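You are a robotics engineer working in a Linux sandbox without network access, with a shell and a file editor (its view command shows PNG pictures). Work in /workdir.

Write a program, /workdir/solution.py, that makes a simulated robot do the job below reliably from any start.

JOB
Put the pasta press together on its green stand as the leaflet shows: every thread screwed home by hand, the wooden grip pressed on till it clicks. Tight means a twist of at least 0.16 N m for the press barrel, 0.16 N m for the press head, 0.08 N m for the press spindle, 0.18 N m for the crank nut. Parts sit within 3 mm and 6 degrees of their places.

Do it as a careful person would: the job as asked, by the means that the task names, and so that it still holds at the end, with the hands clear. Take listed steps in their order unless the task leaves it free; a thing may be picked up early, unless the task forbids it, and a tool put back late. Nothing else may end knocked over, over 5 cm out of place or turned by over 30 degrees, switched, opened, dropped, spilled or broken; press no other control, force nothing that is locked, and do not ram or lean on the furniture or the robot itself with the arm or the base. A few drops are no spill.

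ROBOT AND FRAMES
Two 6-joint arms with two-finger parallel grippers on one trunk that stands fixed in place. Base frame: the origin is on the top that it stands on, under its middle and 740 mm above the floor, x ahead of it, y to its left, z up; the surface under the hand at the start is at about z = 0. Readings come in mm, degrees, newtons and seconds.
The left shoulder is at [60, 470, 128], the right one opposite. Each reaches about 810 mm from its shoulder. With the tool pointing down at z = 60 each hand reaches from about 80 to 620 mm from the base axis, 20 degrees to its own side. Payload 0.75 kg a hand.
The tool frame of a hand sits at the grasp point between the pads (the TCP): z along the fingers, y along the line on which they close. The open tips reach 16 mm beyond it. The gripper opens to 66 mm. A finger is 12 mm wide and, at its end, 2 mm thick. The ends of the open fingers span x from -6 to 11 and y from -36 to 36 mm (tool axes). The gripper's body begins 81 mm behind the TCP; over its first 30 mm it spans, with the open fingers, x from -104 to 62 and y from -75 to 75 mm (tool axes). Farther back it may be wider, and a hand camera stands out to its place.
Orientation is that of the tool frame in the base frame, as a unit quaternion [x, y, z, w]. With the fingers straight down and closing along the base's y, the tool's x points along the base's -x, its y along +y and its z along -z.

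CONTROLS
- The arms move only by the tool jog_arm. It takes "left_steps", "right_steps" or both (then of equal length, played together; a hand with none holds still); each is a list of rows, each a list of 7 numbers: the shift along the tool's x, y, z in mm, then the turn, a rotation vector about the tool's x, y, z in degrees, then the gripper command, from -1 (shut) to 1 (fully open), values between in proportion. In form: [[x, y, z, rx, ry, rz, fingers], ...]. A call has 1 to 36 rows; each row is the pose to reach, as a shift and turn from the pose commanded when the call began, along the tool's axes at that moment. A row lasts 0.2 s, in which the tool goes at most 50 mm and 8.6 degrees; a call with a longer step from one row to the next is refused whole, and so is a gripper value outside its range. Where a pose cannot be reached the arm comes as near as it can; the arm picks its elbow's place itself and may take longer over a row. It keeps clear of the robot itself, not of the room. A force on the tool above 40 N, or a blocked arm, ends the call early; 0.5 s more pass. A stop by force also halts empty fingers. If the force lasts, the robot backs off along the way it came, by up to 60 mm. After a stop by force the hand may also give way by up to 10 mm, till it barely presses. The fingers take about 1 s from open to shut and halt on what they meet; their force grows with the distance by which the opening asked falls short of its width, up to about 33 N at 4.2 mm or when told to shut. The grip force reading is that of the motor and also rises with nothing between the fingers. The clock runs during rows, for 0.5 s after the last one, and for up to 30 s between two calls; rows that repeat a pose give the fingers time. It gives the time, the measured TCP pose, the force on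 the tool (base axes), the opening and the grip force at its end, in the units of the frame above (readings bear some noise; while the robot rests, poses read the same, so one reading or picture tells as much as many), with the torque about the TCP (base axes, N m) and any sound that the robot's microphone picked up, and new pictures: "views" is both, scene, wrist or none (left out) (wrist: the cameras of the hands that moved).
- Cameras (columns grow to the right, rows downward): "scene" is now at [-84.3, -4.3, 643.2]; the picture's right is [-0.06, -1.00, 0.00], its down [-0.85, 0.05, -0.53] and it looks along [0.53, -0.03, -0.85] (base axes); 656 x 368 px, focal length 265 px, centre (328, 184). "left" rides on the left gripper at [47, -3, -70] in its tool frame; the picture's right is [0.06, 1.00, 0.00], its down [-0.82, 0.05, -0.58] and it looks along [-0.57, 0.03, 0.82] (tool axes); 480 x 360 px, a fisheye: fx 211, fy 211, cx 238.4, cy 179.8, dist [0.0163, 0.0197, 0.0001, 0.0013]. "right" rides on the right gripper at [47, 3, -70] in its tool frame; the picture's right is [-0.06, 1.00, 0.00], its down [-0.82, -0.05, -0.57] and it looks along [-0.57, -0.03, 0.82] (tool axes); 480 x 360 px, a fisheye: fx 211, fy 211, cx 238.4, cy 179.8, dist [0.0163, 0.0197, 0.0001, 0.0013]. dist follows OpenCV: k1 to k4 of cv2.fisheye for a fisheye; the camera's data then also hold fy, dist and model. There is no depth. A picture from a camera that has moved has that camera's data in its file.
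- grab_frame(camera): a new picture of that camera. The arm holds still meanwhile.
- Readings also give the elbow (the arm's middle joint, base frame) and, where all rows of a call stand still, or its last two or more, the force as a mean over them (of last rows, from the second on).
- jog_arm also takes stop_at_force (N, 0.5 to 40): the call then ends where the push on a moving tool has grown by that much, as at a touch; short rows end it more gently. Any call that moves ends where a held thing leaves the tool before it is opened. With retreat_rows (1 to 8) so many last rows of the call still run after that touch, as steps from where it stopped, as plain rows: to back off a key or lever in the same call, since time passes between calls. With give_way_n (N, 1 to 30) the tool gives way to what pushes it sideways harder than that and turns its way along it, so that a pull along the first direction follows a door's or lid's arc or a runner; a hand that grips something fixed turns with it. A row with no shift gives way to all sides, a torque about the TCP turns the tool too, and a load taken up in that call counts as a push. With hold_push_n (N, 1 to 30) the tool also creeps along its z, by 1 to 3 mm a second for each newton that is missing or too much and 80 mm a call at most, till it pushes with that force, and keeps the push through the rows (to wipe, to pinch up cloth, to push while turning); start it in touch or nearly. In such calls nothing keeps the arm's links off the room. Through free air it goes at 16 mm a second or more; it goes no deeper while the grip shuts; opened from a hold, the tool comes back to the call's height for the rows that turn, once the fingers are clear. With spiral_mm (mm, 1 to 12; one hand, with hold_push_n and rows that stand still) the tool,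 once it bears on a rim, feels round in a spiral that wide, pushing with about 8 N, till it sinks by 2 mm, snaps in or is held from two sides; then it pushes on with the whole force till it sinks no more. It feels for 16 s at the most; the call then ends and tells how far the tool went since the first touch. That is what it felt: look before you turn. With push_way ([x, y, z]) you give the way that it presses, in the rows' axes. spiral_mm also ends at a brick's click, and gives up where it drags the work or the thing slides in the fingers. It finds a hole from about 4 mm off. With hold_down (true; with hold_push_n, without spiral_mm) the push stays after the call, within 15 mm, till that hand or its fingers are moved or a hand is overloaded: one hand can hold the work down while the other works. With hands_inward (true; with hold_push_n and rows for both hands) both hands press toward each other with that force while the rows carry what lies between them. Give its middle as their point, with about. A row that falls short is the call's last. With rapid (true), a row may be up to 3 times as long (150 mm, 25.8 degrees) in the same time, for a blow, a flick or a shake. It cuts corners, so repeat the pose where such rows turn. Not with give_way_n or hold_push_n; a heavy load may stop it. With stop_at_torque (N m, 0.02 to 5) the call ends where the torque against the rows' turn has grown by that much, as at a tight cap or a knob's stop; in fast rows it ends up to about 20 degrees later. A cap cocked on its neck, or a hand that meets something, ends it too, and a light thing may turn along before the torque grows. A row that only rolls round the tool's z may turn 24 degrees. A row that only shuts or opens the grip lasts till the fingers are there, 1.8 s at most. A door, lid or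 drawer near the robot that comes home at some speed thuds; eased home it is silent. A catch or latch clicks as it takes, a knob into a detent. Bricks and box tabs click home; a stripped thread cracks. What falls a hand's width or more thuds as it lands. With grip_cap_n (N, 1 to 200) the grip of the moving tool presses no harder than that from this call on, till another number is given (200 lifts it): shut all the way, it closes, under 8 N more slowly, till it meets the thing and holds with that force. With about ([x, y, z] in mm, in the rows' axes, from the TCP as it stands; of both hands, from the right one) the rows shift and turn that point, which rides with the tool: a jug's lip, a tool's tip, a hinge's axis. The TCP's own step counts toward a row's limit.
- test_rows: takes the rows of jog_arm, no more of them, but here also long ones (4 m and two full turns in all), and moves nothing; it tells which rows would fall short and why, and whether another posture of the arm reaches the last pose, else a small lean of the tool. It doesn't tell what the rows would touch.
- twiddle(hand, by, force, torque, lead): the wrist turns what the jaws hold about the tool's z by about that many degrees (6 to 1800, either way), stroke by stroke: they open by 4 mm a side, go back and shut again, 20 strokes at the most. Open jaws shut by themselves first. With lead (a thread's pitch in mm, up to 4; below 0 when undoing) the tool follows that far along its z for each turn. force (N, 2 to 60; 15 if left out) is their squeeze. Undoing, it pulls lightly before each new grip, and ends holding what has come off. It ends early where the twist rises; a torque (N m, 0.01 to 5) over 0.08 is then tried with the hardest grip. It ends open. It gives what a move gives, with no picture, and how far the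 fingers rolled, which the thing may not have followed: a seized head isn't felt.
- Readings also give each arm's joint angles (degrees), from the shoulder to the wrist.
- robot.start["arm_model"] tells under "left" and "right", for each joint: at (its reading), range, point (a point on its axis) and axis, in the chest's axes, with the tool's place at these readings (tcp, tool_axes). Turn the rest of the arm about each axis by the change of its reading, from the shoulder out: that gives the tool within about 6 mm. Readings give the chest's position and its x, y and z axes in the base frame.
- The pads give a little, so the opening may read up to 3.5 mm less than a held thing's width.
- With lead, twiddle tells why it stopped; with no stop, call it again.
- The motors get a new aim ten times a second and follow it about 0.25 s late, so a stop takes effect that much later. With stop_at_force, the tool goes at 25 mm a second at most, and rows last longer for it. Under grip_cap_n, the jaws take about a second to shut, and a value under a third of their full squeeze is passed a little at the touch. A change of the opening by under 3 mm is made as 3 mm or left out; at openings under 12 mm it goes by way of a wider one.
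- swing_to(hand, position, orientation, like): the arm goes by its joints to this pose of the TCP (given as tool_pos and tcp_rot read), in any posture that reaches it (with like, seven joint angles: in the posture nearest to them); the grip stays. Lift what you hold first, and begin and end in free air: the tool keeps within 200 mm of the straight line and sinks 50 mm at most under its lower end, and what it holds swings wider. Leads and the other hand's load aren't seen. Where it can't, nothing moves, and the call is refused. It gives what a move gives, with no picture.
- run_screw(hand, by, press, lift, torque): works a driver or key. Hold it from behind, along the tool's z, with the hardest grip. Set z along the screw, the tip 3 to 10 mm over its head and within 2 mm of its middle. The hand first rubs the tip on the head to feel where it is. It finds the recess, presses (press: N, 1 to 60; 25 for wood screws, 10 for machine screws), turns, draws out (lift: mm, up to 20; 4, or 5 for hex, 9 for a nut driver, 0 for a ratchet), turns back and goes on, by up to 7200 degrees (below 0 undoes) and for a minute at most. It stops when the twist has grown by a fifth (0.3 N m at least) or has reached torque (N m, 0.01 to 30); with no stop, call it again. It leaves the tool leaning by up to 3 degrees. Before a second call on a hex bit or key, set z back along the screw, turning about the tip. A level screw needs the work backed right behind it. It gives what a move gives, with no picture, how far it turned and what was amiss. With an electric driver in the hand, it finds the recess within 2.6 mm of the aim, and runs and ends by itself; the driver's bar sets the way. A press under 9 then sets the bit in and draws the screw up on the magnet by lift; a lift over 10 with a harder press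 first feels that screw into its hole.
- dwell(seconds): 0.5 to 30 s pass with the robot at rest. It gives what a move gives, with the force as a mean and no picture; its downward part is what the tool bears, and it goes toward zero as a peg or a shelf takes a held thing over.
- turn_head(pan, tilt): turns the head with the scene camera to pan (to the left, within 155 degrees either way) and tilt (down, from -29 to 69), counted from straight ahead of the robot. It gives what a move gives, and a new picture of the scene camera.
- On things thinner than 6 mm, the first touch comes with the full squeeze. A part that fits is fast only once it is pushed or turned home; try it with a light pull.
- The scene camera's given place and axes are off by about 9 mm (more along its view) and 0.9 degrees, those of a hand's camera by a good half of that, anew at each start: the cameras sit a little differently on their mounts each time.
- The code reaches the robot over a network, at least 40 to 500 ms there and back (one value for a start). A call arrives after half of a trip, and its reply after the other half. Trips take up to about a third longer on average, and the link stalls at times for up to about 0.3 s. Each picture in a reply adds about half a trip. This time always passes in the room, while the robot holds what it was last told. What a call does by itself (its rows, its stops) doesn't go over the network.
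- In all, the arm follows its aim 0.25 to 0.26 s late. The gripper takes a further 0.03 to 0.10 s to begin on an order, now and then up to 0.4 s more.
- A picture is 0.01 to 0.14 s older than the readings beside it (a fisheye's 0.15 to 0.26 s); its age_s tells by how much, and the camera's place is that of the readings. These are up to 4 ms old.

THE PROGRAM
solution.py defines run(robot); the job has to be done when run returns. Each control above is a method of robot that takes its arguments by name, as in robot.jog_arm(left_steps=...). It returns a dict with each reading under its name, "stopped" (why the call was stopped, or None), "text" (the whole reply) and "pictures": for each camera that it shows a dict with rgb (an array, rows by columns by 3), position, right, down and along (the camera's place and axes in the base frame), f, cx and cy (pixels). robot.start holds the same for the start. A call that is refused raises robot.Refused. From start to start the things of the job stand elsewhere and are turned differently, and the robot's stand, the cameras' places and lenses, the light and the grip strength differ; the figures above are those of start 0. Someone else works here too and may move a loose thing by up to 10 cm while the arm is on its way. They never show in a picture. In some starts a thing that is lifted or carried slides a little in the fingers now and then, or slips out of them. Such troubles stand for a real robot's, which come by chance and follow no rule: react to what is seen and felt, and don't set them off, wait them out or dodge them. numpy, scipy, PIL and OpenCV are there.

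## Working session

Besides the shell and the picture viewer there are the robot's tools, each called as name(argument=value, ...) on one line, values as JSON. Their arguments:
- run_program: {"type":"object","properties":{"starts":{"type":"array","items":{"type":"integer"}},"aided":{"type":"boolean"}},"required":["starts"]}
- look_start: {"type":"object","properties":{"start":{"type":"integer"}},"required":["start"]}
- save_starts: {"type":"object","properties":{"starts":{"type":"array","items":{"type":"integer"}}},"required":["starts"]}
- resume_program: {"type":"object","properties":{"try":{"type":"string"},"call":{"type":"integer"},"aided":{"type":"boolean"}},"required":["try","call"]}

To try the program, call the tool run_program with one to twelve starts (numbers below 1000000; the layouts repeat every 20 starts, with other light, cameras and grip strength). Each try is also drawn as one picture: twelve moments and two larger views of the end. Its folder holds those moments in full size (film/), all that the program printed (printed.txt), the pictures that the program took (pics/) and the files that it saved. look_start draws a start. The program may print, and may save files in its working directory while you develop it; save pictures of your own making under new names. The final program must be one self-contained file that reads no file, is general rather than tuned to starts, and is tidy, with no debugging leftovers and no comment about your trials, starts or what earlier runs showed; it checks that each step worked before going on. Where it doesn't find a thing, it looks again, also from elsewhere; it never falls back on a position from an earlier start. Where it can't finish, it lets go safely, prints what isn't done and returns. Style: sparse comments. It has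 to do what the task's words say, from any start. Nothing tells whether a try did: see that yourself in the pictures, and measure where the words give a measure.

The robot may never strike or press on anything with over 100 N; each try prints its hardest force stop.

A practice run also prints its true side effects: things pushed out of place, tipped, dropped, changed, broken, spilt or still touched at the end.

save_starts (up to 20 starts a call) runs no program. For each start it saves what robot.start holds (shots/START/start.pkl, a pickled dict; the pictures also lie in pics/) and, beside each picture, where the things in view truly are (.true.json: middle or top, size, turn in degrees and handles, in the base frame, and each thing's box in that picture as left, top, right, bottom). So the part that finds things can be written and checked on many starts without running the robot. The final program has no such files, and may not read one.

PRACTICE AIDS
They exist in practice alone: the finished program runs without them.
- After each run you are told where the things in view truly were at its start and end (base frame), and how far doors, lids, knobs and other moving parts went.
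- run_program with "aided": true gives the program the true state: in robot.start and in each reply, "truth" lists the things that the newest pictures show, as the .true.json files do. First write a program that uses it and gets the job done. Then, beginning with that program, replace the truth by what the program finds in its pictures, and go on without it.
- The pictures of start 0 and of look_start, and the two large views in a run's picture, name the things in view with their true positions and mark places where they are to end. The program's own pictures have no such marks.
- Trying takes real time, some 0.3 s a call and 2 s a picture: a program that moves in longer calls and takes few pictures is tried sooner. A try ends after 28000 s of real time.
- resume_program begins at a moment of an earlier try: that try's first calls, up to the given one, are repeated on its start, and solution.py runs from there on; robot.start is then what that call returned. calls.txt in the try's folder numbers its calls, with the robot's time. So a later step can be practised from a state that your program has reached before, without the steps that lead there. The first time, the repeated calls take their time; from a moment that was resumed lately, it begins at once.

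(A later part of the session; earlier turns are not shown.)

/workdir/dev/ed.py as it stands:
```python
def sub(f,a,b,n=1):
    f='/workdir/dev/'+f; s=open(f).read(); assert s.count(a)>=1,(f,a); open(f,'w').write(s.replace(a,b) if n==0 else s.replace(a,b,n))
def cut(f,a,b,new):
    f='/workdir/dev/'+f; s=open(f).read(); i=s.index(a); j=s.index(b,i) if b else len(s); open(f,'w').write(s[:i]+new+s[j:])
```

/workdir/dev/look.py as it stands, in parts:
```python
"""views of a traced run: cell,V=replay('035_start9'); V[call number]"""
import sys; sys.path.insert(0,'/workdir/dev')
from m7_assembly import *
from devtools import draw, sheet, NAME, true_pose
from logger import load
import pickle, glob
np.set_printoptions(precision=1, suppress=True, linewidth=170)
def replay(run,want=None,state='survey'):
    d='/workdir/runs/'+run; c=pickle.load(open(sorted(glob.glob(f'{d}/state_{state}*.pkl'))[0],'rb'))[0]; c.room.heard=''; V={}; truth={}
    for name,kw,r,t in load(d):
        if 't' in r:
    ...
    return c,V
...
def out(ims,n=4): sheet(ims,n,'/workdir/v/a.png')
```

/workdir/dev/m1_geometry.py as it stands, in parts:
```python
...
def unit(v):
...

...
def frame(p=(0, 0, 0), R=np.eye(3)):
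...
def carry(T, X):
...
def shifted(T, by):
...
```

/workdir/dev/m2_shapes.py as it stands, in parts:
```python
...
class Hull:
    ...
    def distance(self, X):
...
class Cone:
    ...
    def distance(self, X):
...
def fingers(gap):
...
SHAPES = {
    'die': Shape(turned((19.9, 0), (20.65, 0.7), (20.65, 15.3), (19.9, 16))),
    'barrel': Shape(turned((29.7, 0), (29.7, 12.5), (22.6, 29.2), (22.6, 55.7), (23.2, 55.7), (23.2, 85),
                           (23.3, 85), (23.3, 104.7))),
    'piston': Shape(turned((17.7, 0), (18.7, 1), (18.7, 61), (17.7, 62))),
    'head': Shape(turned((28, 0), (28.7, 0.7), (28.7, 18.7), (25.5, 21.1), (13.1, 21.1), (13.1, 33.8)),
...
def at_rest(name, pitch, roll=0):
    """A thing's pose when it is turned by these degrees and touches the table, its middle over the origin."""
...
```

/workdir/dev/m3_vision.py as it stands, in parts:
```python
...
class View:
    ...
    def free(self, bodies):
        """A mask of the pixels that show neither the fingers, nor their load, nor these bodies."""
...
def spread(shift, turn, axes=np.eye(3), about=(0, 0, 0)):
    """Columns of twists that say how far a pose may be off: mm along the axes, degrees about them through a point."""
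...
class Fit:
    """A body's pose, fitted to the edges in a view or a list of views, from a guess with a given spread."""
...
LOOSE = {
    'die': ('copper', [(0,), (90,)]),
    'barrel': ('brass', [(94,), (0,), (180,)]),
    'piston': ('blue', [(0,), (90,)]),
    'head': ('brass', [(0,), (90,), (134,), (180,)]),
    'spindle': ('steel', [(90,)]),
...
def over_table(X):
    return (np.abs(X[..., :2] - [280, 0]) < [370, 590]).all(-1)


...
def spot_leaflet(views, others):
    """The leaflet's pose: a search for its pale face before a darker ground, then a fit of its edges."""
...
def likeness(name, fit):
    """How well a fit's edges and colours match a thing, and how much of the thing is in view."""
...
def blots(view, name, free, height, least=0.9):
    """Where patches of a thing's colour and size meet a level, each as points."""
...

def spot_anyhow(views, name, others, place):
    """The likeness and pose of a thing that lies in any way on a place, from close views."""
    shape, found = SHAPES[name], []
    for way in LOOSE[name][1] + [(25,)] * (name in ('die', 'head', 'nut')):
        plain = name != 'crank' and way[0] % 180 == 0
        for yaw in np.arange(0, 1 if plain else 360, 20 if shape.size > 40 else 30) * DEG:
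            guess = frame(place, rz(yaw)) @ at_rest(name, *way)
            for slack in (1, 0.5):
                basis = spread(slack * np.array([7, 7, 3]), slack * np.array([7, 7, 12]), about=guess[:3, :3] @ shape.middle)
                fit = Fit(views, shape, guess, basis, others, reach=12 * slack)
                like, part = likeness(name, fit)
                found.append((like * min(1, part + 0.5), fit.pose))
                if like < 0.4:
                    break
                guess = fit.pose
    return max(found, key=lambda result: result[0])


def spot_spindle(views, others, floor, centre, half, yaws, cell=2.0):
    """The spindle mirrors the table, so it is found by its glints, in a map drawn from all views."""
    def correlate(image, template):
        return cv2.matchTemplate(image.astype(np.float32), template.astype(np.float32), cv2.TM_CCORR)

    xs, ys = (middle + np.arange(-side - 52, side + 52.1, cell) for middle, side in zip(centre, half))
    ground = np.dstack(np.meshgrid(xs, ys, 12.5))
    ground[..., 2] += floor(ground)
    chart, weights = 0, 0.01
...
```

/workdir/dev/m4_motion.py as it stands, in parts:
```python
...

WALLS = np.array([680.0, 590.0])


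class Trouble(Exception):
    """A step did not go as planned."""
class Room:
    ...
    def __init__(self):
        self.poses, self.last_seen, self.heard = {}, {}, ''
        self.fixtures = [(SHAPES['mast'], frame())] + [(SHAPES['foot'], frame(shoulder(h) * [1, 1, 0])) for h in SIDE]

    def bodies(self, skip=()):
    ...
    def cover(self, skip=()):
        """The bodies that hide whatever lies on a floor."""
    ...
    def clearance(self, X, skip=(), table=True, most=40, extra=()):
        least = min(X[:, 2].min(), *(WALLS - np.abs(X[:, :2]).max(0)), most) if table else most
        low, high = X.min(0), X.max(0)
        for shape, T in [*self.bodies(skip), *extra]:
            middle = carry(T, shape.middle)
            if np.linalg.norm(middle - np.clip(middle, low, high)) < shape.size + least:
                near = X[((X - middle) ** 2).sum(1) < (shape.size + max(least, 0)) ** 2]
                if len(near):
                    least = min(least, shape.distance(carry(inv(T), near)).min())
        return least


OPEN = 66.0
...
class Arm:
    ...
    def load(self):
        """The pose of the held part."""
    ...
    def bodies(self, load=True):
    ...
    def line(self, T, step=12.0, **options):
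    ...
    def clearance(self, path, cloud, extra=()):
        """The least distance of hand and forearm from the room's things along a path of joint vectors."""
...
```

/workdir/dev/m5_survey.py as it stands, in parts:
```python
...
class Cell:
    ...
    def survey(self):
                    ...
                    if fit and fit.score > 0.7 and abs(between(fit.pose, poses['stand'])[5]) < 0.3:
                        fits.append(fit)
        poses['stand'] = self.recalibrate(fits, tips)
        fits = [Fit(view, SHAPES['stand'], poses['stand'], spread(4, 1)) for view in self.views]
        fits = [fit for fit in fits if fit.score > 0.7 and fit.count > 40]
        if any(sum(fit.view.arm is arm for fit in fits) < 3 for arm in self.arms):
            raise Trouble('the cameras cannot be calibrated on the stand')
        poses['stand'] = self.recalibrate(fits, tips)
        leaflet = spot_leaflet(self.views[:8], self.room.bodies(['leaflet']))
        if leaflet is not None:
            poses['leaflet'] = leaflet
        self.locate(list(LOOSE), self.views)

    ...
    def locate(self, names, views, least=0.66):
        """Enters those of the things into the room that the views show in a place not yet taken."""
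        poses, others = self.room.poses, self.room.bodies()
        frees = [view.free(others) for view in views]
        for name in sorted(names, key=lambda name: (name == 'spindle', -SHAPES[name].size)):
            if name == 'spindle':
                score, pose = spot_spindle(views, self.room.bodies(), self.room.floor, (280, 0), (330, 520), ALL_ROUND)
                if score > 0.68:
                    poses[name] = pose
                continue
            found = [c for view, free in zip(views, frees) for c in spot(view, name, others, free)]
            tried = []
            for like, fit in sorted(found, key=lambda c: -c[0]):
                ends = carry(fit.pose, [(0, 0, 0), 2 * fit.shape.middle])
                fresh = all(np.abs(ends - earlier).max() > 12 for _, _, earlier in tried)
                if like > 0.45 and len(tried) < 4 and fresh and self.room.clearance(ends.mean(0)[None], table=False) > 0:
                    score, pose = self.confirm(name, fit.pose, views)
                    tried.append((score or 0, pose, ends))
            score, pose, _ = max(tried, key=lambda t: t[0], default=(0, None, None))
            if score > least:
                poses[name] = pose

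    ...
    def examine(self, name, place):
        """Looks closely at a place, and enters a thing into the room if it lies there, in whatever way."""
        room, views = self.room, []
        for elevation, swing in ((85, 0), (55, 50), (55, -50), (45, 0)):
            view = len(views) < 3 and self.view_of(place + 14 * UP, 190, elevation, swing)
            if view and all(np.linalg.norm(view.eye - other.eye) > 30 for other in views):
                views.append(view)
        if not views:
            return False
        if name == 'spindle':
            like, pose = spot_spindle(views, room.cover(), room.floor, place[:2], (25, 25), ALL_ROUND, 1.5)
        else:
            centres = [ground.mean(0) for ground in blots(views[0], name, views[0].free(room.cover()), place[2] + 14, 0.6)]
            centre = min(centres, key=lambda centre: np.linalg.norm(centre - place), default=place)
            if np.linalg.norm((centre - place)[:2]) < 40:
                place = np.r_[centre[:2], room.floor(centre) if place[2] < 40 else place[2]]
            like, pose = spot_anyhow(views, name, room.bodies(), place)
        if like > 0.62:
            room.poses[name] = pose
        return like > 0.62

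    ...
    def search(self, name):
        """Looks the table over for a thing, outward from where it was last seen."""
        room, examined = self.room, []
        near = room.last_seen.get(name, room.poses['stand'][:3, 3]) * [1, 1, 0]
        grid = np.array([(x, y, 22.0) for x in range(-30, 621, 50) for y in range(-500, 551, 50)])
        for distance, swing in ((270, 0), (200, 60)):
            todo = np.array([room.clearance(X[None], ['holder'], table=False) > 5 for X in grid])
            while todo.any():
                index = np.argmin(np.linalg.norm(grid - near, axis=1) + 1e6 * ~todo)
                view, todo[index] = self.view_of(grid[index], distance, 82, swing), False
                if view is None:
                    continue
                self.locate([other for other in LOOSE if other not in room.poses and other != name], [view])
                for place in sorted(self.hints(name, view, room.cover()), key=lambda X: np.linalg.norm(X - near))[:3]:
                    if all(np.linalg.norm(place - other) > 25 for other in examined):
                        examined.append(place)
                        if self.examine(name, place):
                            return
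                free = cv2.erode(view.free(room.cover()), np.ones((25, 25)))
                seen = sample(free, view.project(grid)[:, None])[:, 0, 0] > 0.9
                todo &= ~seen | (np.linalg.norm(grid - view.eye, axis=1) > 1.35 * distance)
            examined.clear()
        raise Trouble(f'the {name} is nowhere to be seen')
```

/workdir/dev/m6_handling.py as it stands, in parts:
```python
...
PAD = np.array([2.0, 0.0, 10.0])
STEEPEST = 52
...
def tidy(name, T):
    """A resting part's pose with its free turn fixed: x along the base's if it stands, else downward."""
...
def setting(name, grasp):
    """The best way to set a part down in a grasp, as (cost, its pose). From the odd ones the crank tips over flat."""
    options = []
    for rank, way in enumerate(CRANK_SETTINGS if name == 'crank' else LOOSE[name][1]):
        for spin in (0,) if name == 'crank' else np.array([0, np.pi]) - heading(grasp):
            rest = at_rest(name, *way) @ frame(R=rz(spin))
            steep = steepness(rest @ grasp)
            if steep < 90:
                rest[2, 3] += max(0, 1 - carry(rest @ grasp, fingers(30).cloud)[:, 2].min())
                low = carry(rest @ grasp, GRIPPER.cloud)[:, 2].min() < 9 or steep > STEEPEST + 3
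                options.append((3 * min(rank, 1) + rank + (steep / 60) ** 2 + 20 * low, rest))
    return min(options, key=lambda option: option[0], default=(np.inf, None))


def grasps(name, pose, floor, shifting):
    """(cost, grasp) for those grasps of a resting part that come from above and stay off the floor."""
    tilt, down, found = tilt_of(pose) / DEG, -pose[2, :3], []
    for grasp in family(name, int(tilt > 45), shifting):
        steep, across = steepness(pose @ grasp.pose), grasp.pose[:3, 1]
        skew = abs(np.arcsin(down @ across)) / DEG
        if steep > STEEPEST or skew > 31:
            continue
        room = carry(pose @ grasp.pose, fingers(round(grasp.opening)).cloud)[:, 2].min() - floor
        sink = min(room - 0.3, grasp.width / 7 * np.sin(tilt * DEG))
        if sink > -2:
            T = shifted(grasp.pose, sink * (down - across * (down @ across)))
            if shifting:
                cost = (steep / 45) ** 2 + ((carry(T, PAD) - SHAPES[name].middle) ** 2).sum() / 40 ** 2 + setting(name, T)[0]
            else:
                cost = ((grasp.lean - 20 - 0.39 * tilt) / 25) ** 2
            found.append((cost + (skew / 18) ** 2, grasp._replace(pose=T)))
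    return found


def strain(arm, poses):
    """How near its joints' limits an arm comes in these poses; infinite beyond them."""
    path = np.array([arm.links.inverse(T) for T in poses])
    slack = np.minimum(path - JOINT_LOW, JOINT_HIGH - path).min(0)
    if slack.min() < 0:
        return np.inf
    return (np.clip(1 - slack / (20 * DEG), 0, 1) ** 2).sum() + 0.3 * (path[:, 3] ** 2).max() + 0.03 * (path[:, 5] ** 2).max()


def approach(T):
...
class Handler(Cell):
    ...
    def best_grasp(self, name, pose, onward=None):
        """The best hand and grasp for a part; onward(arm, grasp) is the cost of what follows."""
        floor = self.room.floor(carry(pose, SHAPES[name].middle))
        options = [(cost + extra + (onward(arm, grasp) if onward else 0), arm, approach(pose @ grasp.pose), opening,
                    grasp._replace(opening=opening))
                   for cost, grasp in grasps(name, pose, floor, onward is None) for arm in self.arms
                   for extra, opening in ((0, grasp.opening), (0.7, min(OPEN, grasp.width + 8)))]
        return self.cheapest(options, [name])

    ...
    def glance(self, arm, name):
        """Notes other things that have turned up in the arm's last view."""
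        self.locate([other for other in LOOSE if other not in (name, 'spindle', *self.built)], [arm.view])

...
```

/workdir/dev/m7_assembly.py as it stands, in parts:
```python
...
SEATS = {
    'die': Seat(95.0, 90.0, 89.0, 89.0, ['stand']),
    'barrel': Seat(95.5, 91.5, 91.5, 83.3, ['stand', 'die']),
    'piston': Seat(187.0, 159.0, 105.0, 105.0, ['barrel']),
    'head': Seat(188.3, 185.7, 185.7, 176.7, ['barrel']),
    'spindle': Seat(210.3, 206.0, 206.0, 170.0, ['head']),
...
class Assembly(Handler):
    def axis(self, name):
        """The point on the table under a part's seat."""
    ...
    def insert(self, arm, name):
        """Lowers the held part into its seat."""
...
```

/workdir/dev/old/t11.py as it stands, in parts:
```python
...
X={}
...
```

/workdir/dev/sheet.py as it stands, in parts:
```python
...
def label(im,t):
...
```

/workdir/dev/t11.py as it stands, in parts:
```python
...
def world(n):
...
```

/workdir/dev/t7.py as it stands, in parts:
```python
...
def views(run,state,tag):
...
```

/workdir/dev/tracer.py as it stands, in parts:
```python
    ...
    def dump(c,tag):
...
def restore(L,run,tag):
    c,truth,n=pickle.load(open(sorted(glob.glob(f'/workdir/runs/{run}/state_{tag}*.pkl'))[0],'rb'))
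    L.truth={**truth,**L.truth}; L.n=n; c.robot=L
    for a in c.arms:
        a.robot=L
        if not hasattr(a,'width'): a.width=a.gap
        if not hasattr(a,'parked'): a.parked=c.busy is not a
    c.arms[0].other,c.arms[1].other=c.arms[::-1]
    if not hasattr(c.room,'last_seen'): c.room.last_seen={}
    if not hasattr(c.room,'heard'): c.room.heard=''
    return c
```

```bash
cd /workdir; awk '$1>=100 && $1<=325' runs/041_start100/trace.txt | grep -vE "settle|text|confirm [^h]" | cut -c1-190
```

```text
100 252s   confirm head 0.91 [-3.6 -1.9 -1. ]
101 254s   confirm head 0.86 [-0.3  0.7  0.6]
109 265s   in hand head 0.79 n278 s0.6 pad [-0.2  0.  12.3] lean 25 foot [-157.8  -84.9   45.5] tilt 1.0 F [ 1.6 -8.7 -4.2] true [193.0, -107.0, 63.0] y104 t0
109 265s picked head left lean 25 steep 25 open 66.0 gap 57.8 force 23.2 pad [-0.2  0.  12.3] lean now 25
110 267s DROP head [307.2 -60.3 164.4]
114 274s CYCLE head
119 295s   examine head [132.5 -55.4   0. ] (array([139.4, -54.2,  15.7]), np.float64(178.9)) true [133.0, -54.0, 17.0] y64 t180
119 295s found head [139.7 -54.4  32.6] true [133.0, -54.0, 17.0] y64 t180
119 295s pick head right [139.7 -54.4  32.6] tilt 180.0 q [78.8 36.2 76.7  1.3 87.   3.5]
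120 302s   confirm head 1.0 [ 0.2 -0.3  0.2]
121 304s   confirm head 0.99 [-0.4 -0.2 -0.1]
129 315s   in hand head 0.98 n208 s0.8 pad [ 0.   0.7 10.5] lean 159 foot [-214.   -19.7   81.9] tilt 179.1 F [-0.9 -4.8 -4.3] true [137.0, -40.0, 66.0] y63 t180
129 315s picked head right lean 160 steep 20 open 66.0 gap 56.2 force 24.3 pad [ 0.   0.7 10.5] lean now 159
130 318s   in hand head 0.97 n208 s0.9 pad [-0.3  0.7 11. ] lean 161 foot [-147.3   86.5   78.4] tilt 136.8 F [ 2.6  8.2 -3.7] true [203.0, 78.0, 67.0] y73 t136
135 326s put down [210.3  52.8  79.1]
135 326s pick head left [209.9  67.   33.6] tilt 134.0 q [ 66.8  16.  110.    8.3  41.4 -28.8]
137 336s   confirm head 0.17 [0. 0. 0.]
137 336s TROUBLE in refit : the head is not where it was
144 355s   examine head [187.8  88.6   0. ] (array([191. ,  92.1,  19.5]), np.float64(132.5)) true [184.0, 92.0, 21.0] y108 t134
144 355s found head [180.   86.2  30.9] true [184.0, 92.0, 21.0] y108 t134
144 355s pick head right [180.   86.2  30.9] tilt 132.5 q [ 88.   47.6  58.9 -32.9  70.2  44.3]
146 371s   confirm head 1.0 [-1.4 -0.7  0.2]
147 373s   confirm head 1.0 [ 0.1 -0.1  0.1]
156 384s   in hand head 1.00 n212 s0.8 pad [-0.7  0.6 12. ] lean 159 foot [-203.5  100.8   72. ] tilt 132.2 F [ 0.1  1.4 -6.4] true [158.0, 86.0, 62.0] y108 t135
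156 384s picked head right lean 160 steep 31 open 66.0 gap 56.2 force 24.0 pad [-0.7  0.6 12. ] lean now 159
157 388s   in hand head 0.97 n212 s0.9 pad [-0.7  0.4 12.2] lean 161 foot [-148.2   85.2   76.7] tilt 137.3 F [ 2.6  8.5 -3.4] true [202.0, 77.0, 66.0] y146 t137
162 396s put down [209.5  51.5  76.4]
162 396s pick head left [210.5  68.3  33.6] tilt 134.0 q [ 66.6  15.9 110.2   8.4  41.3 -29.1]
164 406s   confirm head 0.09 [0. 0. 0.]
164 406s TROUBLE in refit : the head is not where it was
171 425s   examine head [210.9  94.6   0. ] (array([210.5,  97.3,  15.4]), np.float64(178.0)) true [203.0, 98.0, 17.0] y136 t180
171 425s found head [210.3  97.9  32.3] true [203.0, 98.0, 17.0] y136 t180
171 425s pick head right [210.3  97.9  32.3] tilt 180.0 q [ 71.7  42.5  65.   13.   56.3 -39. ]
173 440s   confirm head 0.92 [ 0.2 -0.7  0.5]
174 442s   confirm head 0.95 [0.4 0.3 0.6]
178 449s   in hand head 0.77 n273 s1.5 pad [0.6 1.8 9.2] lean 157 foot [-142.2  100.3   76.2] tilt 175.8 F [ 2.3  7.4 -4.4] true [208.0, 80.0, 60.0] y136 t179
178 449s picked head right lean 160 steep 20 open 66.0 gap 57.8 force 24.2 pad [0.6 1.8 9.2] lean now 157
179 452s   in hand head 0.84 n273 s1.1 pad [0.6 1.6 9.3] lean 159 foot [-228.7  -47.8   75. ] tilt 135.9 F [ 0.7  7.5 -3.9] true [123.0, -80.0, 64.0] y130 t136
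184 460s put down [130.6 -49.9  77.7]
184 460s pick head right [129.6 -66.4  33.6] tilt 134.0 q [ 79.   12.3 115.6   4.3  38.4 -14. ]
185 463s   confirm head 0.93 [ 1.2  0.4 -0.9]
186 465s   confirm head 0.85 [ 0.1  0.5 -1.1]
191 473s   in hand head 0.76 n228 s0.5 pad [ 5.1  0.1 15.2] lean 120 foot [-225.3  -58.4   82.1] tilt 132.9 F [ 0.1  0.2 -6.4] true [125.0, -92.0, 72.0] y132 t135
191 473s picked head right lean 120 steep 14 open 66.0 gap 57.0 force 23.9 pad [ 5.1  0.1 15.2] lean now 120
192 479s   in hand head 0.74 n226 s3.2 pad [ 5.1  0.1 15.1] lean 119 foot [-137.8  -37.1   76.9] tilt 90.2 F [-2.7 -4.4 -2.7] true [204.0, -43.0, 78.0] y27 t93
193 482s   in hand head 0.74 n227 s0.2 pad [ 5.   0.  15.2] lean 120 foot [-139.7  -72.3   76.5] tilt 90.5 F [ 3.3  5.  -4.1] true [202.0, -78.0, 78.0] y27 t92
198 490s put down [ 225.  -104.5   72.1]
198 490s pick head right [219.1 -94.3  28.7] tilt 90.0 q [ 79.6  39.   77.1 -21.9  91.8 -35.6]
200 500s   confirm head 0.9 [-4.6 -3.5 -1.6]
201 502s   confirm head 0.84 [ 0.4 -0.5 -0.2]
206 510s   in hand head 0.73 n266 s4.3 pad [ 9.2  0.3 10.8] lean 54 foot [-157.3  -53.3   77.2] tilt 89.2 F [-0.9 -7.1 -2.9] true [185.0, -60.0, 78.0] y31 t90
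206 510s picked head right lean 55 steep 35 open 66.0 gap 55.9 force 24.1 pad [ 9.2  0.3 10.8] lean now 54
207 512s DROP head [252.4 -37.  126.8]
211 519s CYCLE head
215 530s   examine head [266.4 -68.9   0. ] (array([266. , -68.3,   0.6]), np.float64(178.7)) true [260.0, -68.0, 17.0] y74 t0
215 530s found head [265.9 -68.7  17.5] true [260.0, -68.0, 17.0] y74 t0
215 530s pick head right [265.9 -68.7  17.5] tilt 180.0 q [ 66.7  24.8  97.6 -10.   51.8  57.5]
216 536s   confirm head 0.86 [ 0.4  0.2 -0.1]
217 538s   confirm head 0.75 [-0.4 -0.3  0.9]
221 545s   in hand head 0.81 n208 s2.1 pad [-1.2  0.5  6.3] lean 156 foot [-102.6  -54.7   64.1] tilt 147.4 F [ 0.3  0.4 -6.4] true [253.0, -74.0, 68.0] y74 t1
221 545s picked head right lean 170 steep 10 open 66.0 gap 57.8 force 24.2 pad [-1.2  0.5  6.3] lean now 156
222 550s   in hand head 0.80 n206 s0.7 pad [-1.2  0.5  6.3] lean 158 foot [-225.6   48.2   78. ] tilt 136.8 F [-0.6 -5.6 -2.8] true [125.0, 31.0, 83.0] y150 t12
227 558s put down [132.8  10.8  83.4]
227 558s pick head left [133.4  27.6  33.6] tilt 134.0 q [ 79.2  18.4 106.2   3.9  41.7 -13.4]
229 568s   confirm head 0.21 [0. 0. 0.]
229 568s   confirm head 0.93 [ 0.  -0.2 -0.4]
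229 568s TROUBLE in refit : the head is not where it was
231 570s pick head right [132.7  37.   -1.5] tilt 0.0 q [ 78.6  28.8  92.2  13.2  41.6 -35. ]
233 580s   confirm head 0.95 [-0.1 -0.9  0.6]
234 583s   confirm head 0.91 [ 0.1 -0.2  0.1]
240 591s   in hand head 0.84 n297 s0.4 pad [-0.5  1.2 12.2] lean 21 foot [-219.5   39.3   45.8] tilt 1.7 F [ 1.4  6.8 -4.3] true [131.0, 20.0, 64.0] y150 t1
240 591s picked head right lean 20 steep 20 open 66.0 gap 55.9 force 24.2 pad [-0.5  1.2 12.2] lean now 21
241 594s DROP head [371.2 -44.6 212.1]
245 602s CYCLE head
250 620s   examine head [ 541.5 -279.2    0. ] (array([ 564.9, -310.8,    2.1]), np.float64(178.0)) true [558.0, -308.0, 17.0] y-108 t0
250 620s found head [ 564.5 -310.4   19. ] true [558.0, -308.0, 17.0] y-108 t0
250 620s pick head right [ 564.5 -310.4   19. ] tilt 180.0 q [ 11.9  28.1  97.8  30.9  32.1 123.6]
251 629s   confirm head 0.94 [-0.2 -0.6 -0.2]
252 631s   confirm head 0.89 [-0.3 -0.5  0.7]
257 639s   in hand head 0.87 n224 s1.9 pad [-0.6 -0.4 10.5] lean 153 foot [ 188.5 -306.2   64.2] tilt 178.1 F [ 5.8  1.3 -5.4] true [540.0, -324.0, 61.0] y-108 t1
257 639s picked head right lean 150 steep 30 open 66.0 gap 57.8 force 24.1 pad [-0.6 -0.4 10.5] lean now 153
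259 650s   in hand head 0.80 n230 s1.7 pad [ 0.7 -1.1 10.1] lean 149 foot [-149.1   87.4   77.3] tilt 131.2 F [-0.   0.7 -0.4] true [201.0, 68.0, 79.0] y128 t48
263 657s put down [209.7  61.4  82.2]
263 657s pick head left [210.9  67.4  33.6] tilt 134.0 q [ 66.6  16.  110.    8.3  41.4 -29. ]
265 668s   confirm head 0.09 [0. 0. 0.]
265 668s   confirm head 0.9 [-0.  -0.4 -0.6]
265 668s TROUBLE in refit : the head is not where it was
267 670s pick head right [207.4  93.9  -1.8] tilt 0.0 q [ 73.7  40.8  70.6   7.2  49.6 -20.1]
269 680s   confirm head 0.88 [-0.2 -1.   0.3]
270 682s   confirm head 0.85 [-0.  -0.5  0.4]
276 691s   in hand head 0.77 n310 s0.5 pad [-0.1 -0.3 10.1] lean 20 foot [-149.8   97.3   45.5] tilt 0.7 F [ 2.2  8.4 -4.6] true [200.0, 78.0, 63.0] y127 t1
276 691s picked head right lean 20 steep 20 open 66.0 gap 57.4 force 23.9 pad [-0.1 -0.3 10.1] lean now 20
277 694s   in hand head 0.80 n310 s0.1 pad [-0.1 -0.3 10.2] lean 20 foot [-226.7   60.4   42.5] tilt 1.5 F [ 1.2  7.6 -3.9] true [124.0, 41.0, 60.0] y126 t1
282 702s put down [131.7  21.2  63.3]
282 702s CYCLE crank
282 702s pick crank right [481.3 -19.8  -0.4] tilt 0.0 q [ 37.   53.4  46.5  19.7  74.3 -75.8]
289 718s   in hand crank 0.90 n207 s0.6 pad [46.9 -0.2 10.1] lean 20 foot [128.8 -16.1  46.4] tilt 0.5 F [ 0.8  1.2 -4.9] true [491.0, -70.0, 64.0] y-72 t1
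289 718s picked crank right lean 20 steep 20 open 35.5 gap 17.5 force 23.6 pad [46.9 -0.2 10.1] lean now 20
290 723s   in hand crank 0.91 n206 s0.2 pad [46.8 -0.2 10. ] lean 20 foot [-164.8  -28.1   49.7] tilt 0.0 F [0.7 0.3 0.4] true [204.0, -81.0, 68.0] y-60 t0
294 730s put down [ 224.4 -105.5   60.2]
294 730s pick crank right [190.9 -46.4   0. ] tilt 0.0 q [ 79.7  39.   76.9 -18.9  87.9 144.4]
302 748s   in hand crank 0.94 n210 s0.9 pad [26.4  0.2  9.4] lean 29 foot [-179.    -5.2   49.9] tilt 0.3 F [-0.6 -7.2 -1.9] true [191.0, -57.0, 68.0] y-59 t0
302 748s picked crank right lean 30 steep 30 open 35.5 gap 17.5 force 23.8 pad [26.4  0.2  9.4] lean now 29
303 750s DROP crank [229.5 -22.4 183.2]
307 758s CYCLE crank
312 778s   examine crank [240.8  12.4   0. ] (array([247.3,  15.6,  20.6]), np.float64(31.4)) true [240.0, 16.0, 21.0] y-28 t32
312 778s found crank [210.6  25.    6.7] true [240.0, 16.0, 21.0] y-28 t32
322 790s CYCLE piston
322 790s pick piston left [286.6 238.7  -0.4] tilt 0.0 q [  32.7   16.6  108.4   22.3   77.2 -141.6]
```

```bash
cd /workdir; awk '($1>=338 && $1<=396) || ($1>=486 && $1<=655)' runs/041_start100/trace.txt | grep -vE "settle|text|confirm [^gs]|in hand|picked" | cut -c1-170; cd dev; python3 - <<'EOF'
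from look import *
import pickle
c=pickle.load(open('/workdir/runs/038_start100/state_survey.pkl','rb'))[0]
L=load('/workdir/runs/041_start100'); from sheet import label
ims=[]
for n,kw,r,tag in L:
    for h,p in (r.get('pictures') or {}).items():
        if h in SIDE and kw['n'] in(311,312,641,643): ims.append(label(np.ascontiguousarray(cv2.resize(p['rgb'][20:240,130:350],None,fx=1.7,fy=1.7,interpolation=cv2.INTER_CUBIC)[::-1,::-1]),str(kw['n'])))
out(ims,4)
EOF
```

```text
338 827s   examine piston [388.8 128.5   0. ] (array([385.7, 129.8,  18.1]), np.float64(89.4)) true [378.0, 131.0, 19.0] y-110 t90
338 827s found piston [414.8 119.1  17.7] true [378.0, 131.0, 19.0] y-110 t90
338 827s pick piston left [414.8 119.1  17.7] tilt 89.4 q [  51.8   20.7  105.8  -16.5   38.  -136.8]
346 848s DROP piston [381.6 -15.  238.9]
350 856s CYCLE piston
356 882s   examine piston [455.7  54.5   0. ] False true [449.0, 62.0, 31.0] y-57 t0
359 895s   examine piston [457.  114.6   0. ] False true [449.0, 62.0, 31.0] y-57 t0
366 925s   examine piston [495.   99.7   0. ] False true [449.0, 62.0, 31.0] y-57 t0
395 1032s   examine piston [448.1  81.5   0. ] (array([456.9,  60.1,  30.4]), np.float64(0.9)) true [449.0, 62.0, 31.0] y-57 t0
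395 1032s found piston [457.2  59.7  -0.6] true [449.0, 62.0, 31.0] y-57 t0
395 1032s pick piston left [457.2  59.7  -0.6] tilt 0.0 q [ 43.3  30.8  84.5  14.   36.5 -25.9]
396 1036s   confirm grip None [0. 0. 0.]
396 1036s   confirm grip None [0. 0. 0.]
494 1275s put down [193.5 -89.8  63.1]
494 1275s CYCLE grip
494 1275s pick grip left [-67.1 259.5   8.3] tilt 83.6 q [153.3  -0.6 142.8 -36.9  51.  -50.3]
497 1289s   confirm grip 0.09 [0. 0. 0.]
497 1289s TROUBLE in refit : the grip is not where it was
509 1332s   examine grip [ 193.2 -262.2    0. ] (array([ 192.9, -266.4,   10.5]), np.float64(83.4)) true [187.0, -266.0, 12.0] y170 t84
509 1332s found grip [ 167.4 -261.8    7.5] true [187.0, -266.0, 12.0] y170 t84
509 1332s pick grip right [ 167.4 -261.8    7.5] tilt 83.4 q [ 35.8  12.1 126.8  25.3  67.7  30.7]
510 1336s   confirm grip 1.0 [ 0.2 -0.5 -0. ]
511 1338s   confirm grip 0.91 [ 0.  -0.2  0.3]
518 1349s DROP grip [ 229.7 -283.4  128.6]
522 1356s CYCLE grip
526 1370s   examine grip [ 313.9 -273.1    0. ] (array([ 318.1, -271.9,   10.8]), np.float64(83.4)) true [187.0, -266.0, 12.0] y170 t84
526 1370s found grip [ 344.  -271.1    7.8] true [187.0, -266.0, 12.0] y170 t84
526 1370s pick grip right [ 344.  -271.1    7.8] tilt 83.4 q [ 54.4   0.2 141.6 -49.9  29.7 -84.9]
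527 1377s   confirm grip 0.9 [ 0.4  0.5 -0.6]
528 1380s   confirm grip 0.96 [-0.8 -0.2  0.4]
535 1392s DROP grip [349.7 -50.1 316. ]
539 1400s CYCLE grip
543 1416s   examine grip [ 324.4 -234.9    0. ] (array([ 322.3, -246.1,    9.8]), np.float64(82.4)) true [187.0, -266.0, 12.0] y170 t84
543 1416s found grip [ 318.8 -271.7    6.4] true [187.0, -266.0, 12.0] y170 t84
543 1416s pick grip right [ 318.8 -271.7    6.4] tilt 82.4 q [ 39.8  10.  121.    7.4  43.6 -47.5]
544 1421s   confirm grip 0.95 [0.1 0.4 0.2]
545 1423s   confirm grip 0.92 [-0.4 -0.4  0.7]
555 1441s put down [ 249.1 -161.6   62.3]
555 1441s pick grip right [ 263.3 -180.5    9.2] tilt 83.6 q [ 72.4  27.5  97.7 -21.4  75.9 -38.5]
556 1444s   confirm grip 0.88 [-1.4  0.7 -1.2]
557 1446s   confirm grip 0.94 [ 0.3 -0.4 -0.8]
565 1460s DROP grip [339.9  -0.6 326.6]
569 1467s CYCLE grip
574 1487s   examine grip [234.3  40.    0. ] False true [187.0, -266.0, 12.0] y170 t84
581 1516s   examine grip [264.5 127.6   0. ] (array([262.5, 129.3,   9.9]), np.float64(82.9)) true [187.0, -266.0, 12.0] y170 t84
581 1516s found grip [287.  121.3   6.7] true [187.0, -266.0, 12.0] y170 t84
581 1516s pick grip left [287.  121.3   6.7] tilt 82.9 q [  63.9   27.1   93.8   -5.7   74.8 -132.9]
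582 1521s   confirm grip 0.89 [-1.  -0.1 -0.3]
583 1524s   confirm grip 0.82 [-0.1  0.6  0.2]
594 1543s put down [250.6  81.8  64.1]
594 1543s pick grip left [263.1 101.4   8.3] tilt 83.6 q [ 74.8  40.6  74.1 -19.9  86.6 -40.2]
595 1546s   confirm grip 0.85 [-0.4 -0.6 -0.9]
596 1548s   confirm grip 0.92 [-0.   0.5 -1. ]
607 1570s put down [163.5 -20.1  55. ]
607 1570s CYCLE spindle
607 1570s pick spindle left [512.4  70.9  12.5] tilt 90.0 q [44.5 41.7 67.2 -4.  61.8 22.1]
608 1577s   confirm spindle 0.01 [-13.8 -16.3   0. ]
608 1577s TROUBLE in refit : the spindle is not where it was
615 1597s   examine spindle [580.2 232.3   0. ] (array([579. , 229.9,  12.5]), np.float64(90.0)) true [571.0, 232.0, 13.0] y53 t90
615 1597s found spindle [613.2 205.1  12.5] true [571.0, 232.0, 13.0] y53 t90
615 1597s pick spindle left [613.2 205.1  12.5] tilt 90.0 q [ 22.7  32.1  90.4  13.8  28.9 156.2]
617 1607s   confirm spindle 0.8 [-0.2  0.2  0. ]
618 1609s   confirm spindle 0.74 [-2.   0.2  0. ]
631 1625s DROP spindle [490.7 212.  121.6]
635 1633s CYCLE spindle
639 1648s   examine spindle [396.9  65.7   0. ] False true [571.0, 232.0, 13.0] y53 t90
643 1659s   examine spindle [658.4 249.3   0. ] (array([657.3, 250.1,  12.5]), np.float64(90.0)) true [571.0, 232.0, 13.0] y53 t90
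643 1659s found spindle [674.5 211.5  12.5] true [571.0, 232.0, 13.0] y53 t90
653 1670s CYCLE barrel
653 1670s pick barrel left [157.6 165.3  29.6] tilt 93.8 q [ 44.1  21.4 111.4  33.4  73.6  40.1]
```

View /workdir/v/a.png

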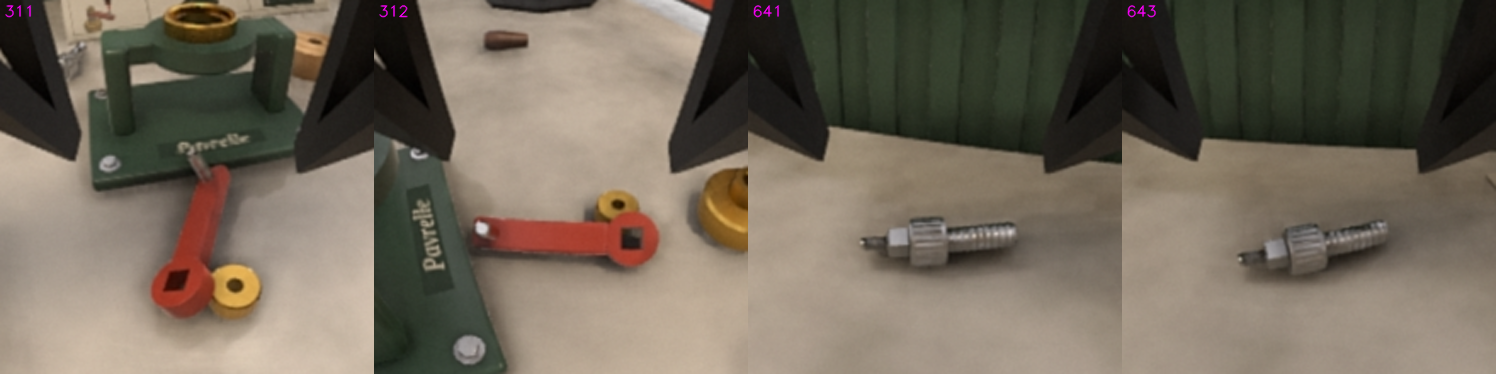

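```bash
cd /workdir/dev; cat > t20.py <<'EOF'
from look import *
from sheet import label
ims=[]
for n in range(20):
    s=pickle.load(open(f'/workdir/shots/{n}/start.pkl','rb')); p=s['pictures']['scene']
    xs,ys=np.arange(1000,-251,-5.),np.arange(850,-851,-5.)
    G=np.stack(np.meshgrid(xs,ys,indexing='ij'),-1); X=np.dstack([G,0*G[...,0]])-p['position']
    v=X@np.array([p['right'],p['down'],p['along']]).T
    uv=(v[...,:2]/v[...,2:]*p['f']+[p['cx'],p['cy']]).astype(np.float32)
    im=cv2.remap(p['rgb'],uv[...,0],uv[...,1],cv2.INTER_LINEAR)
    for x in (680,760,-90): cv2.line(im,(0,int((1000-x)/5)),(340,int((1000-x)/5)),(255,0,255),1)
    for y in (590,-590): cv2.line(im,(int((850-y)/5),0),(int((850-y)/5),250),(255,0,255),1)
    ims.append(label(np.ascontiguousarray(im[:235,20:320]),str(n)))
out(ims,5)
EOF
python3 t20.py
```

```text
(no output)
```

View /workdir/v/a.png

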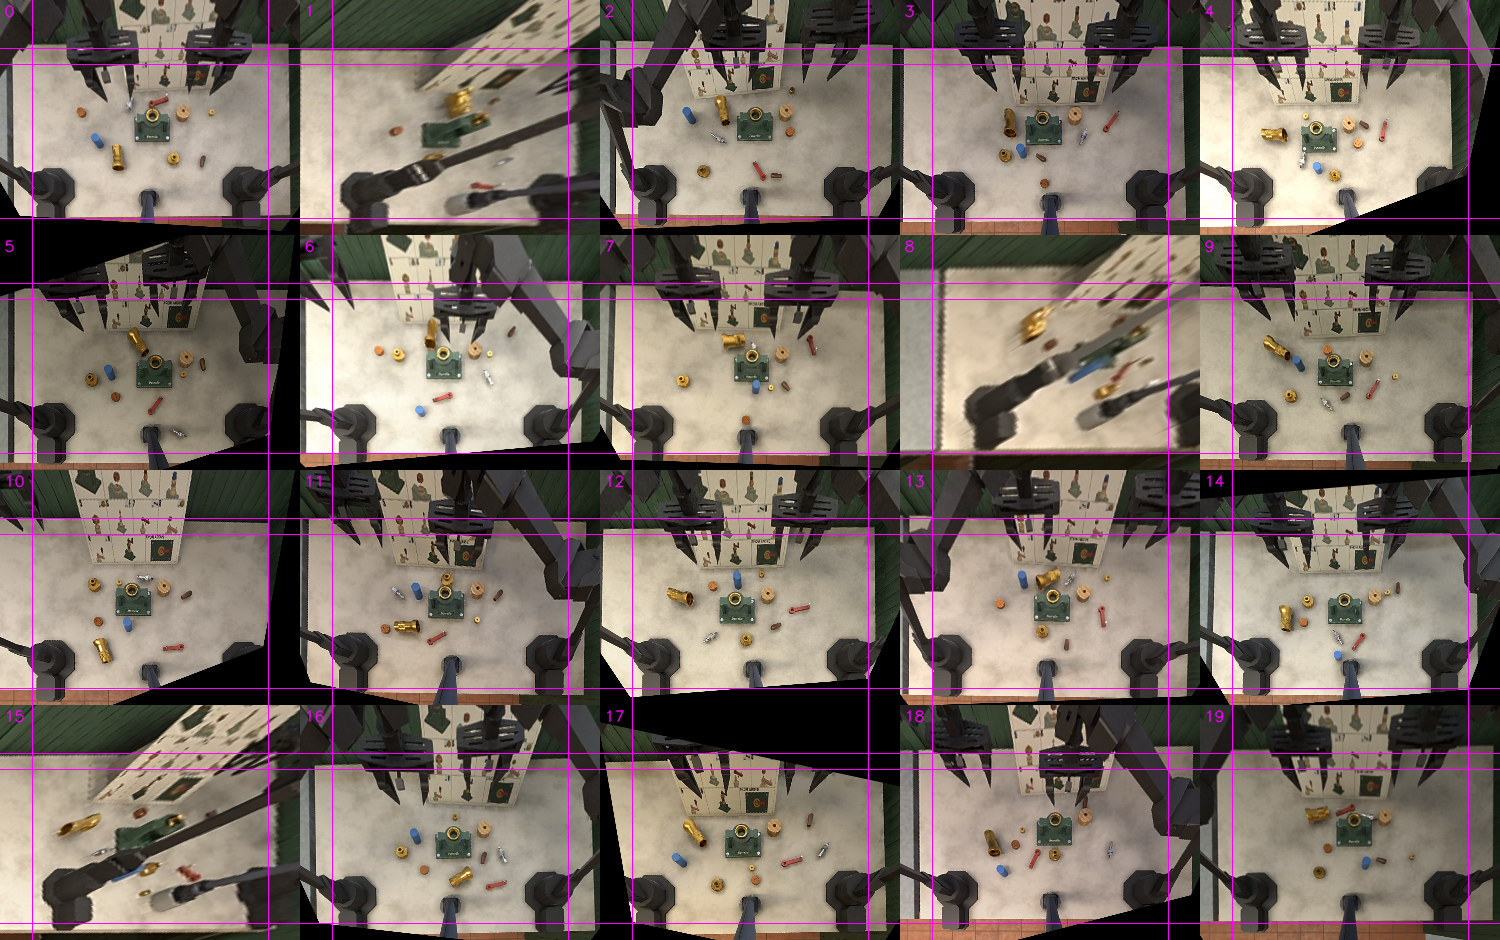

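```bash
cd /workdir/dev; python3 - <<'EOF'
import sys; sys.path.insert(0,'/workdir/dev')
from ed import *
f='m3_vision.py'
cut(f,"def spot_anyhow(","def spot_spindle(",'''def spot_anyhow(views, name, others, place, slope):
    """The likeness and pose of a thing that lies in any way on a place, from close views.
    The slope tells how far aside its middle is for each mm of its height."""
    shape, found = SHAPES[name], [(0.0, None)]
    for way in LOOSE[name][1] + [(25,)] * (name in ('die', 'head', 'nut')):
        rest, plain = at_rest(name, *way), name != 'crank' and way[0] % 180 == 0
        for yaw in np.arange(0, 1 if plain else 360, 20 if shape.size > 40 else 30) * DEG:
            guess = frame(place + slope * carry(rest, shape.middle)[2], rz(yaw)) @ rest
            for slack in (1, 0.5):
                basis = spread(slack * np.array([7, 7, 2]), slack * np.array([7, 7, 12]), about=guess[:3, :3] @ shape.middle)
                fit = Fit(views, shape, guess, basis, others, reach=12 * slack)
                like, part = likeness(name, fit)
                lowest = carry(fit.pose, shape.cloud)[:, 2].min() - place[2]
                afloat = np.interp(lowest, (-8, -3, 4, 20), (0, 1, 1, 0.8))
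                found.append((like * min(1, part + 0.5) * afloat, fit.pose))
                if like < 0.4:
                    break
                guess = fit.pose
    return max(found, key=lambda result: result[0])


''')
sub(f,"np.abs(X[..., :2] - [280, 0]) < [370, 590]","np.abs(X[..., :2] - [320, 0]) < [400, 600]")
f='m4_motion.py'
sub(f,"WALLS = np.array([680.0, 590.0])\n\n\n","")
sub(f,"        self.poses, self.last_seen, self.heard = {}, {}, ''\n","        self.poses, self.last_seen, self.heard = {}, {}, ''\n        self.walls = np.array([680.0, 590.0])\n")
sub(f,"*(WALLS - np","*(self.walls - np")
f='m5_survey.py'
sub(f,"        leaflet = spot_leaflet(","        self.room.walls[0] = poses['stand'][0, 3] + 380\n        leaflet = spot_leaflet(")
sub(f,'''            centres = [ground.mean(0) for ground in blots(views[0], name, views[0].free(room.cover()), place[2] + 14, 0.6)]
            centre = min(centres, key=lambda centre: np.linalg.norm(centre - place), default=place)
            if np.linalg.norm((centre - place)[:2]) < 40:
                place = np.r_[centre[:2], room.floor(centre) if place[2] < 40 else place[2]]
            like, pose = spot_anyhow(views, name, room.bodies(), place)
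''','''            view, slope = max(views, key=lambda view: unit(view.eye - place)[2]), np.zeros(3)
            centres = [ground.mean(0) for ground in blots(view, name, view.free(room.cover()), place[2] + 16, 0.6)]
            centre = min(centres, key=lambda centre: np.linalg.norm(centre - place), default=np.inf)
            if np.linalg.norm(centre - place) < 55:
                slope = (view.eye - centre) / (view.eye - centre)[2] - UP
                level = room.floor(centre) if place[2] < 40 else place[2]
                place = centre + (slope + UP) * (level - centre[2])
            like, pose = spot_anyhow(views, name, room.bodies(), place, slope)
''')
sub(f,"for x in range(-30, 621, 50)","for x in range(-30, 671, 50)")
sub(f,'''                if like > 0.45 and len(tried) < 4 and fresh and self.room.clearance(ends.mean(0)[None], table=False) > 0:
''','''                near = name not in poses or np.linalg.norm((fit.pose - poses[name])[:3, 3]) < 140
                if like > 0.45 and len(tried) < 4 and fresh and near and self.room.clearance(ends.mean(0)[None], table=False) > 0:
''')
f='m6_handling.py'
sub(f,"else LOOSE[name][1]):","else LOOSE[name][1][:2]):")
sub(f,"if steep < 90:","if steep < 100:")
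cut(f,"        if steep > STEEPEST or skew > 31:","def strain(",'''        if steep > STEEPEST or skew > 46:
            continue
        for cost, opening in ((0, grasp.opening), (0.7, min(OPEN, grasp.width + 8))):
            room = carry(pose @ grasp.pose, fingers(round(opening)).cloud)[:, 2].min() - floor
            sink = min(room - 0.3, grasp.width / 7 * np.sin(tilt * DEG))
            if sink < -2:
                continue
            T = shifted(grasp.pose, sink * (down - across * (down @ across)))
            if shifting:
                cost += (steep / 45) ** 2 + ((carry(T, PAD) - SHAPES[name].middle) ** 2).sum() / 40 ** 2 + setting(name, T)[0]
            else:
                cost += ((grasp.lean - 20 - 0.39 * tilt) / 25) ** 2
            found.append((cost + (skew / 18) ** 2, grasp._replace(pose=T, opening=opening)))
    return found


''')
sub(f,'''        options = [(cost + extra + (onward(arm, grasp) if onward else 0), arm, approach(pose @ grasp.pose), opening,
                    grasp._replace(opening=opening))
                   for cost, grasp in grasps(name, pose, floor, onward is None) for arm in self.arms
                   for extra, opening in ((0, grasp.opening), (0.7, min(OPEN, grasp.width + 8)))]
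''','''        options = [(cost + (onward(arm, grasp) if onward else 0), arm, approach(pose @ grasp.pose), grasp.opening, grasp)
                   for cost, grasp in grasps(name, pose, floor, onward is None) for arm in self.arms]
''')
sub(f,"not in (name, 'spindle', *self.built)], [arm.view])","not in (name, 'spindle', *self.built)], [arm.view], 0.72)")
sub('tracer.py',"    if not hasattr(c.room,'heard')","    if not hasattr(c.room,'walls'): c.room.walls=np.array([c.room.poses['stand'][0,3]+380,590.])\n    if not hasattr(c.room,'heard')")
EOF
cat > t21.py <<'EOF'
"""offline: share of random resting poses (half of them rolled against something) that no hand can take"""
from t11 import *
rng=np.random.default_rng(int(sys.argv[1])); bad=[]; N=0; t0=time.time()
for it in range(int(sys.argv[2])):
    c=world(int(rng.choice([0,1,2,3,4,5,6,7,8,9,11,12,13,14,16,17,18,19]))); P=c.room.poses; c.room.walls[0]=P['stand'][0,3]+380; c.square=.3
    order=list(SEATS); name=order[rng.integers(8)]
    for n in order[:order.index(name)]: P[n]=frame(c.axis(n)+SEATS[n].home*UP,rz(rng.uniform(0,6.3)*(n=='crank'))); c.built.append(n)
    P.pop(name,None); ways=LOOSE[name][1]; way=ways[0] if rng.random()<.5 else ways[rng.integers(len(ways))]
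    while True:
        xy=P['stand'][:2,3]+rng.normal(0,120,2); T=frame((*xy,0),rz(rng.uniform(0,6.3)))@at_rest(name,*way)
        cl=lambda T:c.room.clearance(carry(T,SHAPES[name].cloud),table=False)
        if cl(T)>0 and -60<xy[0]<680 and abs(xy[1])<560: break
    if rng.random()<.6 and way[0]%180:
        d=np.cross(T[:3,2],UP)*rng.choice([-1,1])
        for k in range(150):
            U=shifted(T,2*d)
            if cl(U)<0 or not(-60<U[0,3]<680 and abs(U[1,3])<540): break
            T=U
    P[name]=T=tidy(name,T); N+=1
    if c.best_grasp(name,T) is None:
        m=carry(T,SHAPES[name].middle); near=min((s.distance(carry(inv(at),carry(T,SHAPES[name].cloud))).min(),k) for k,(s,at) in [('mast',c.room.fixtures[0]),('foot',c.room.fixtures[1]),('foot',c.room.fixtures[2])]+[(k,(SHAPES[k],v)) for k,v in P.items() if k!=name])
        print(name,way,m.round(),'stand',(m-P['stand'][:3,3])[:2].round(),near[1],round(near[0]),flush=True); bad.append((c,name))
print(len(bad),N,time.time()-t0)
for c,n in bad:
    c.robot=None
    for a in c.arms: a.robot=None
pickle.dump(bad,open('bad.pkl','wb'))
EOF
python3 t21.py 0 200
```

```text
grip (83.6,) [ 132. -372.   11.] stand [-218. -352.] foot 1
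crank (6, 90) [509. -70.  14.] stand [159. -50.] leaflet 0
nut (0,) [635. -27.   7.] stand [335. -57.] leaflet 107
spindle (90,) [ 406. -146.   12.] stand [ 106. -126.] holder 1
nut (90,) [512.  22.  13.] stand [212. -58.] leaflet 0
nut (0,) [586. 155.   7.] stand [286.  25.] leaflet 66
spindle (90,) [681.  21.  12.] stand [331.  -9.] leaflet 148
nut (90,) [515. 194.  13.] stand [215.  64.] leaflet 1
crank (0,) [595. -68.  17.] stand [245. -98.] leaflet 39
spindle (90,) [606.  62.  12.] stand [256.  32.] leaflet 10
crank (0,) [545.  53.  17.] stand [245. -27.] leaflet 7
11 200 92.50253295898438
```

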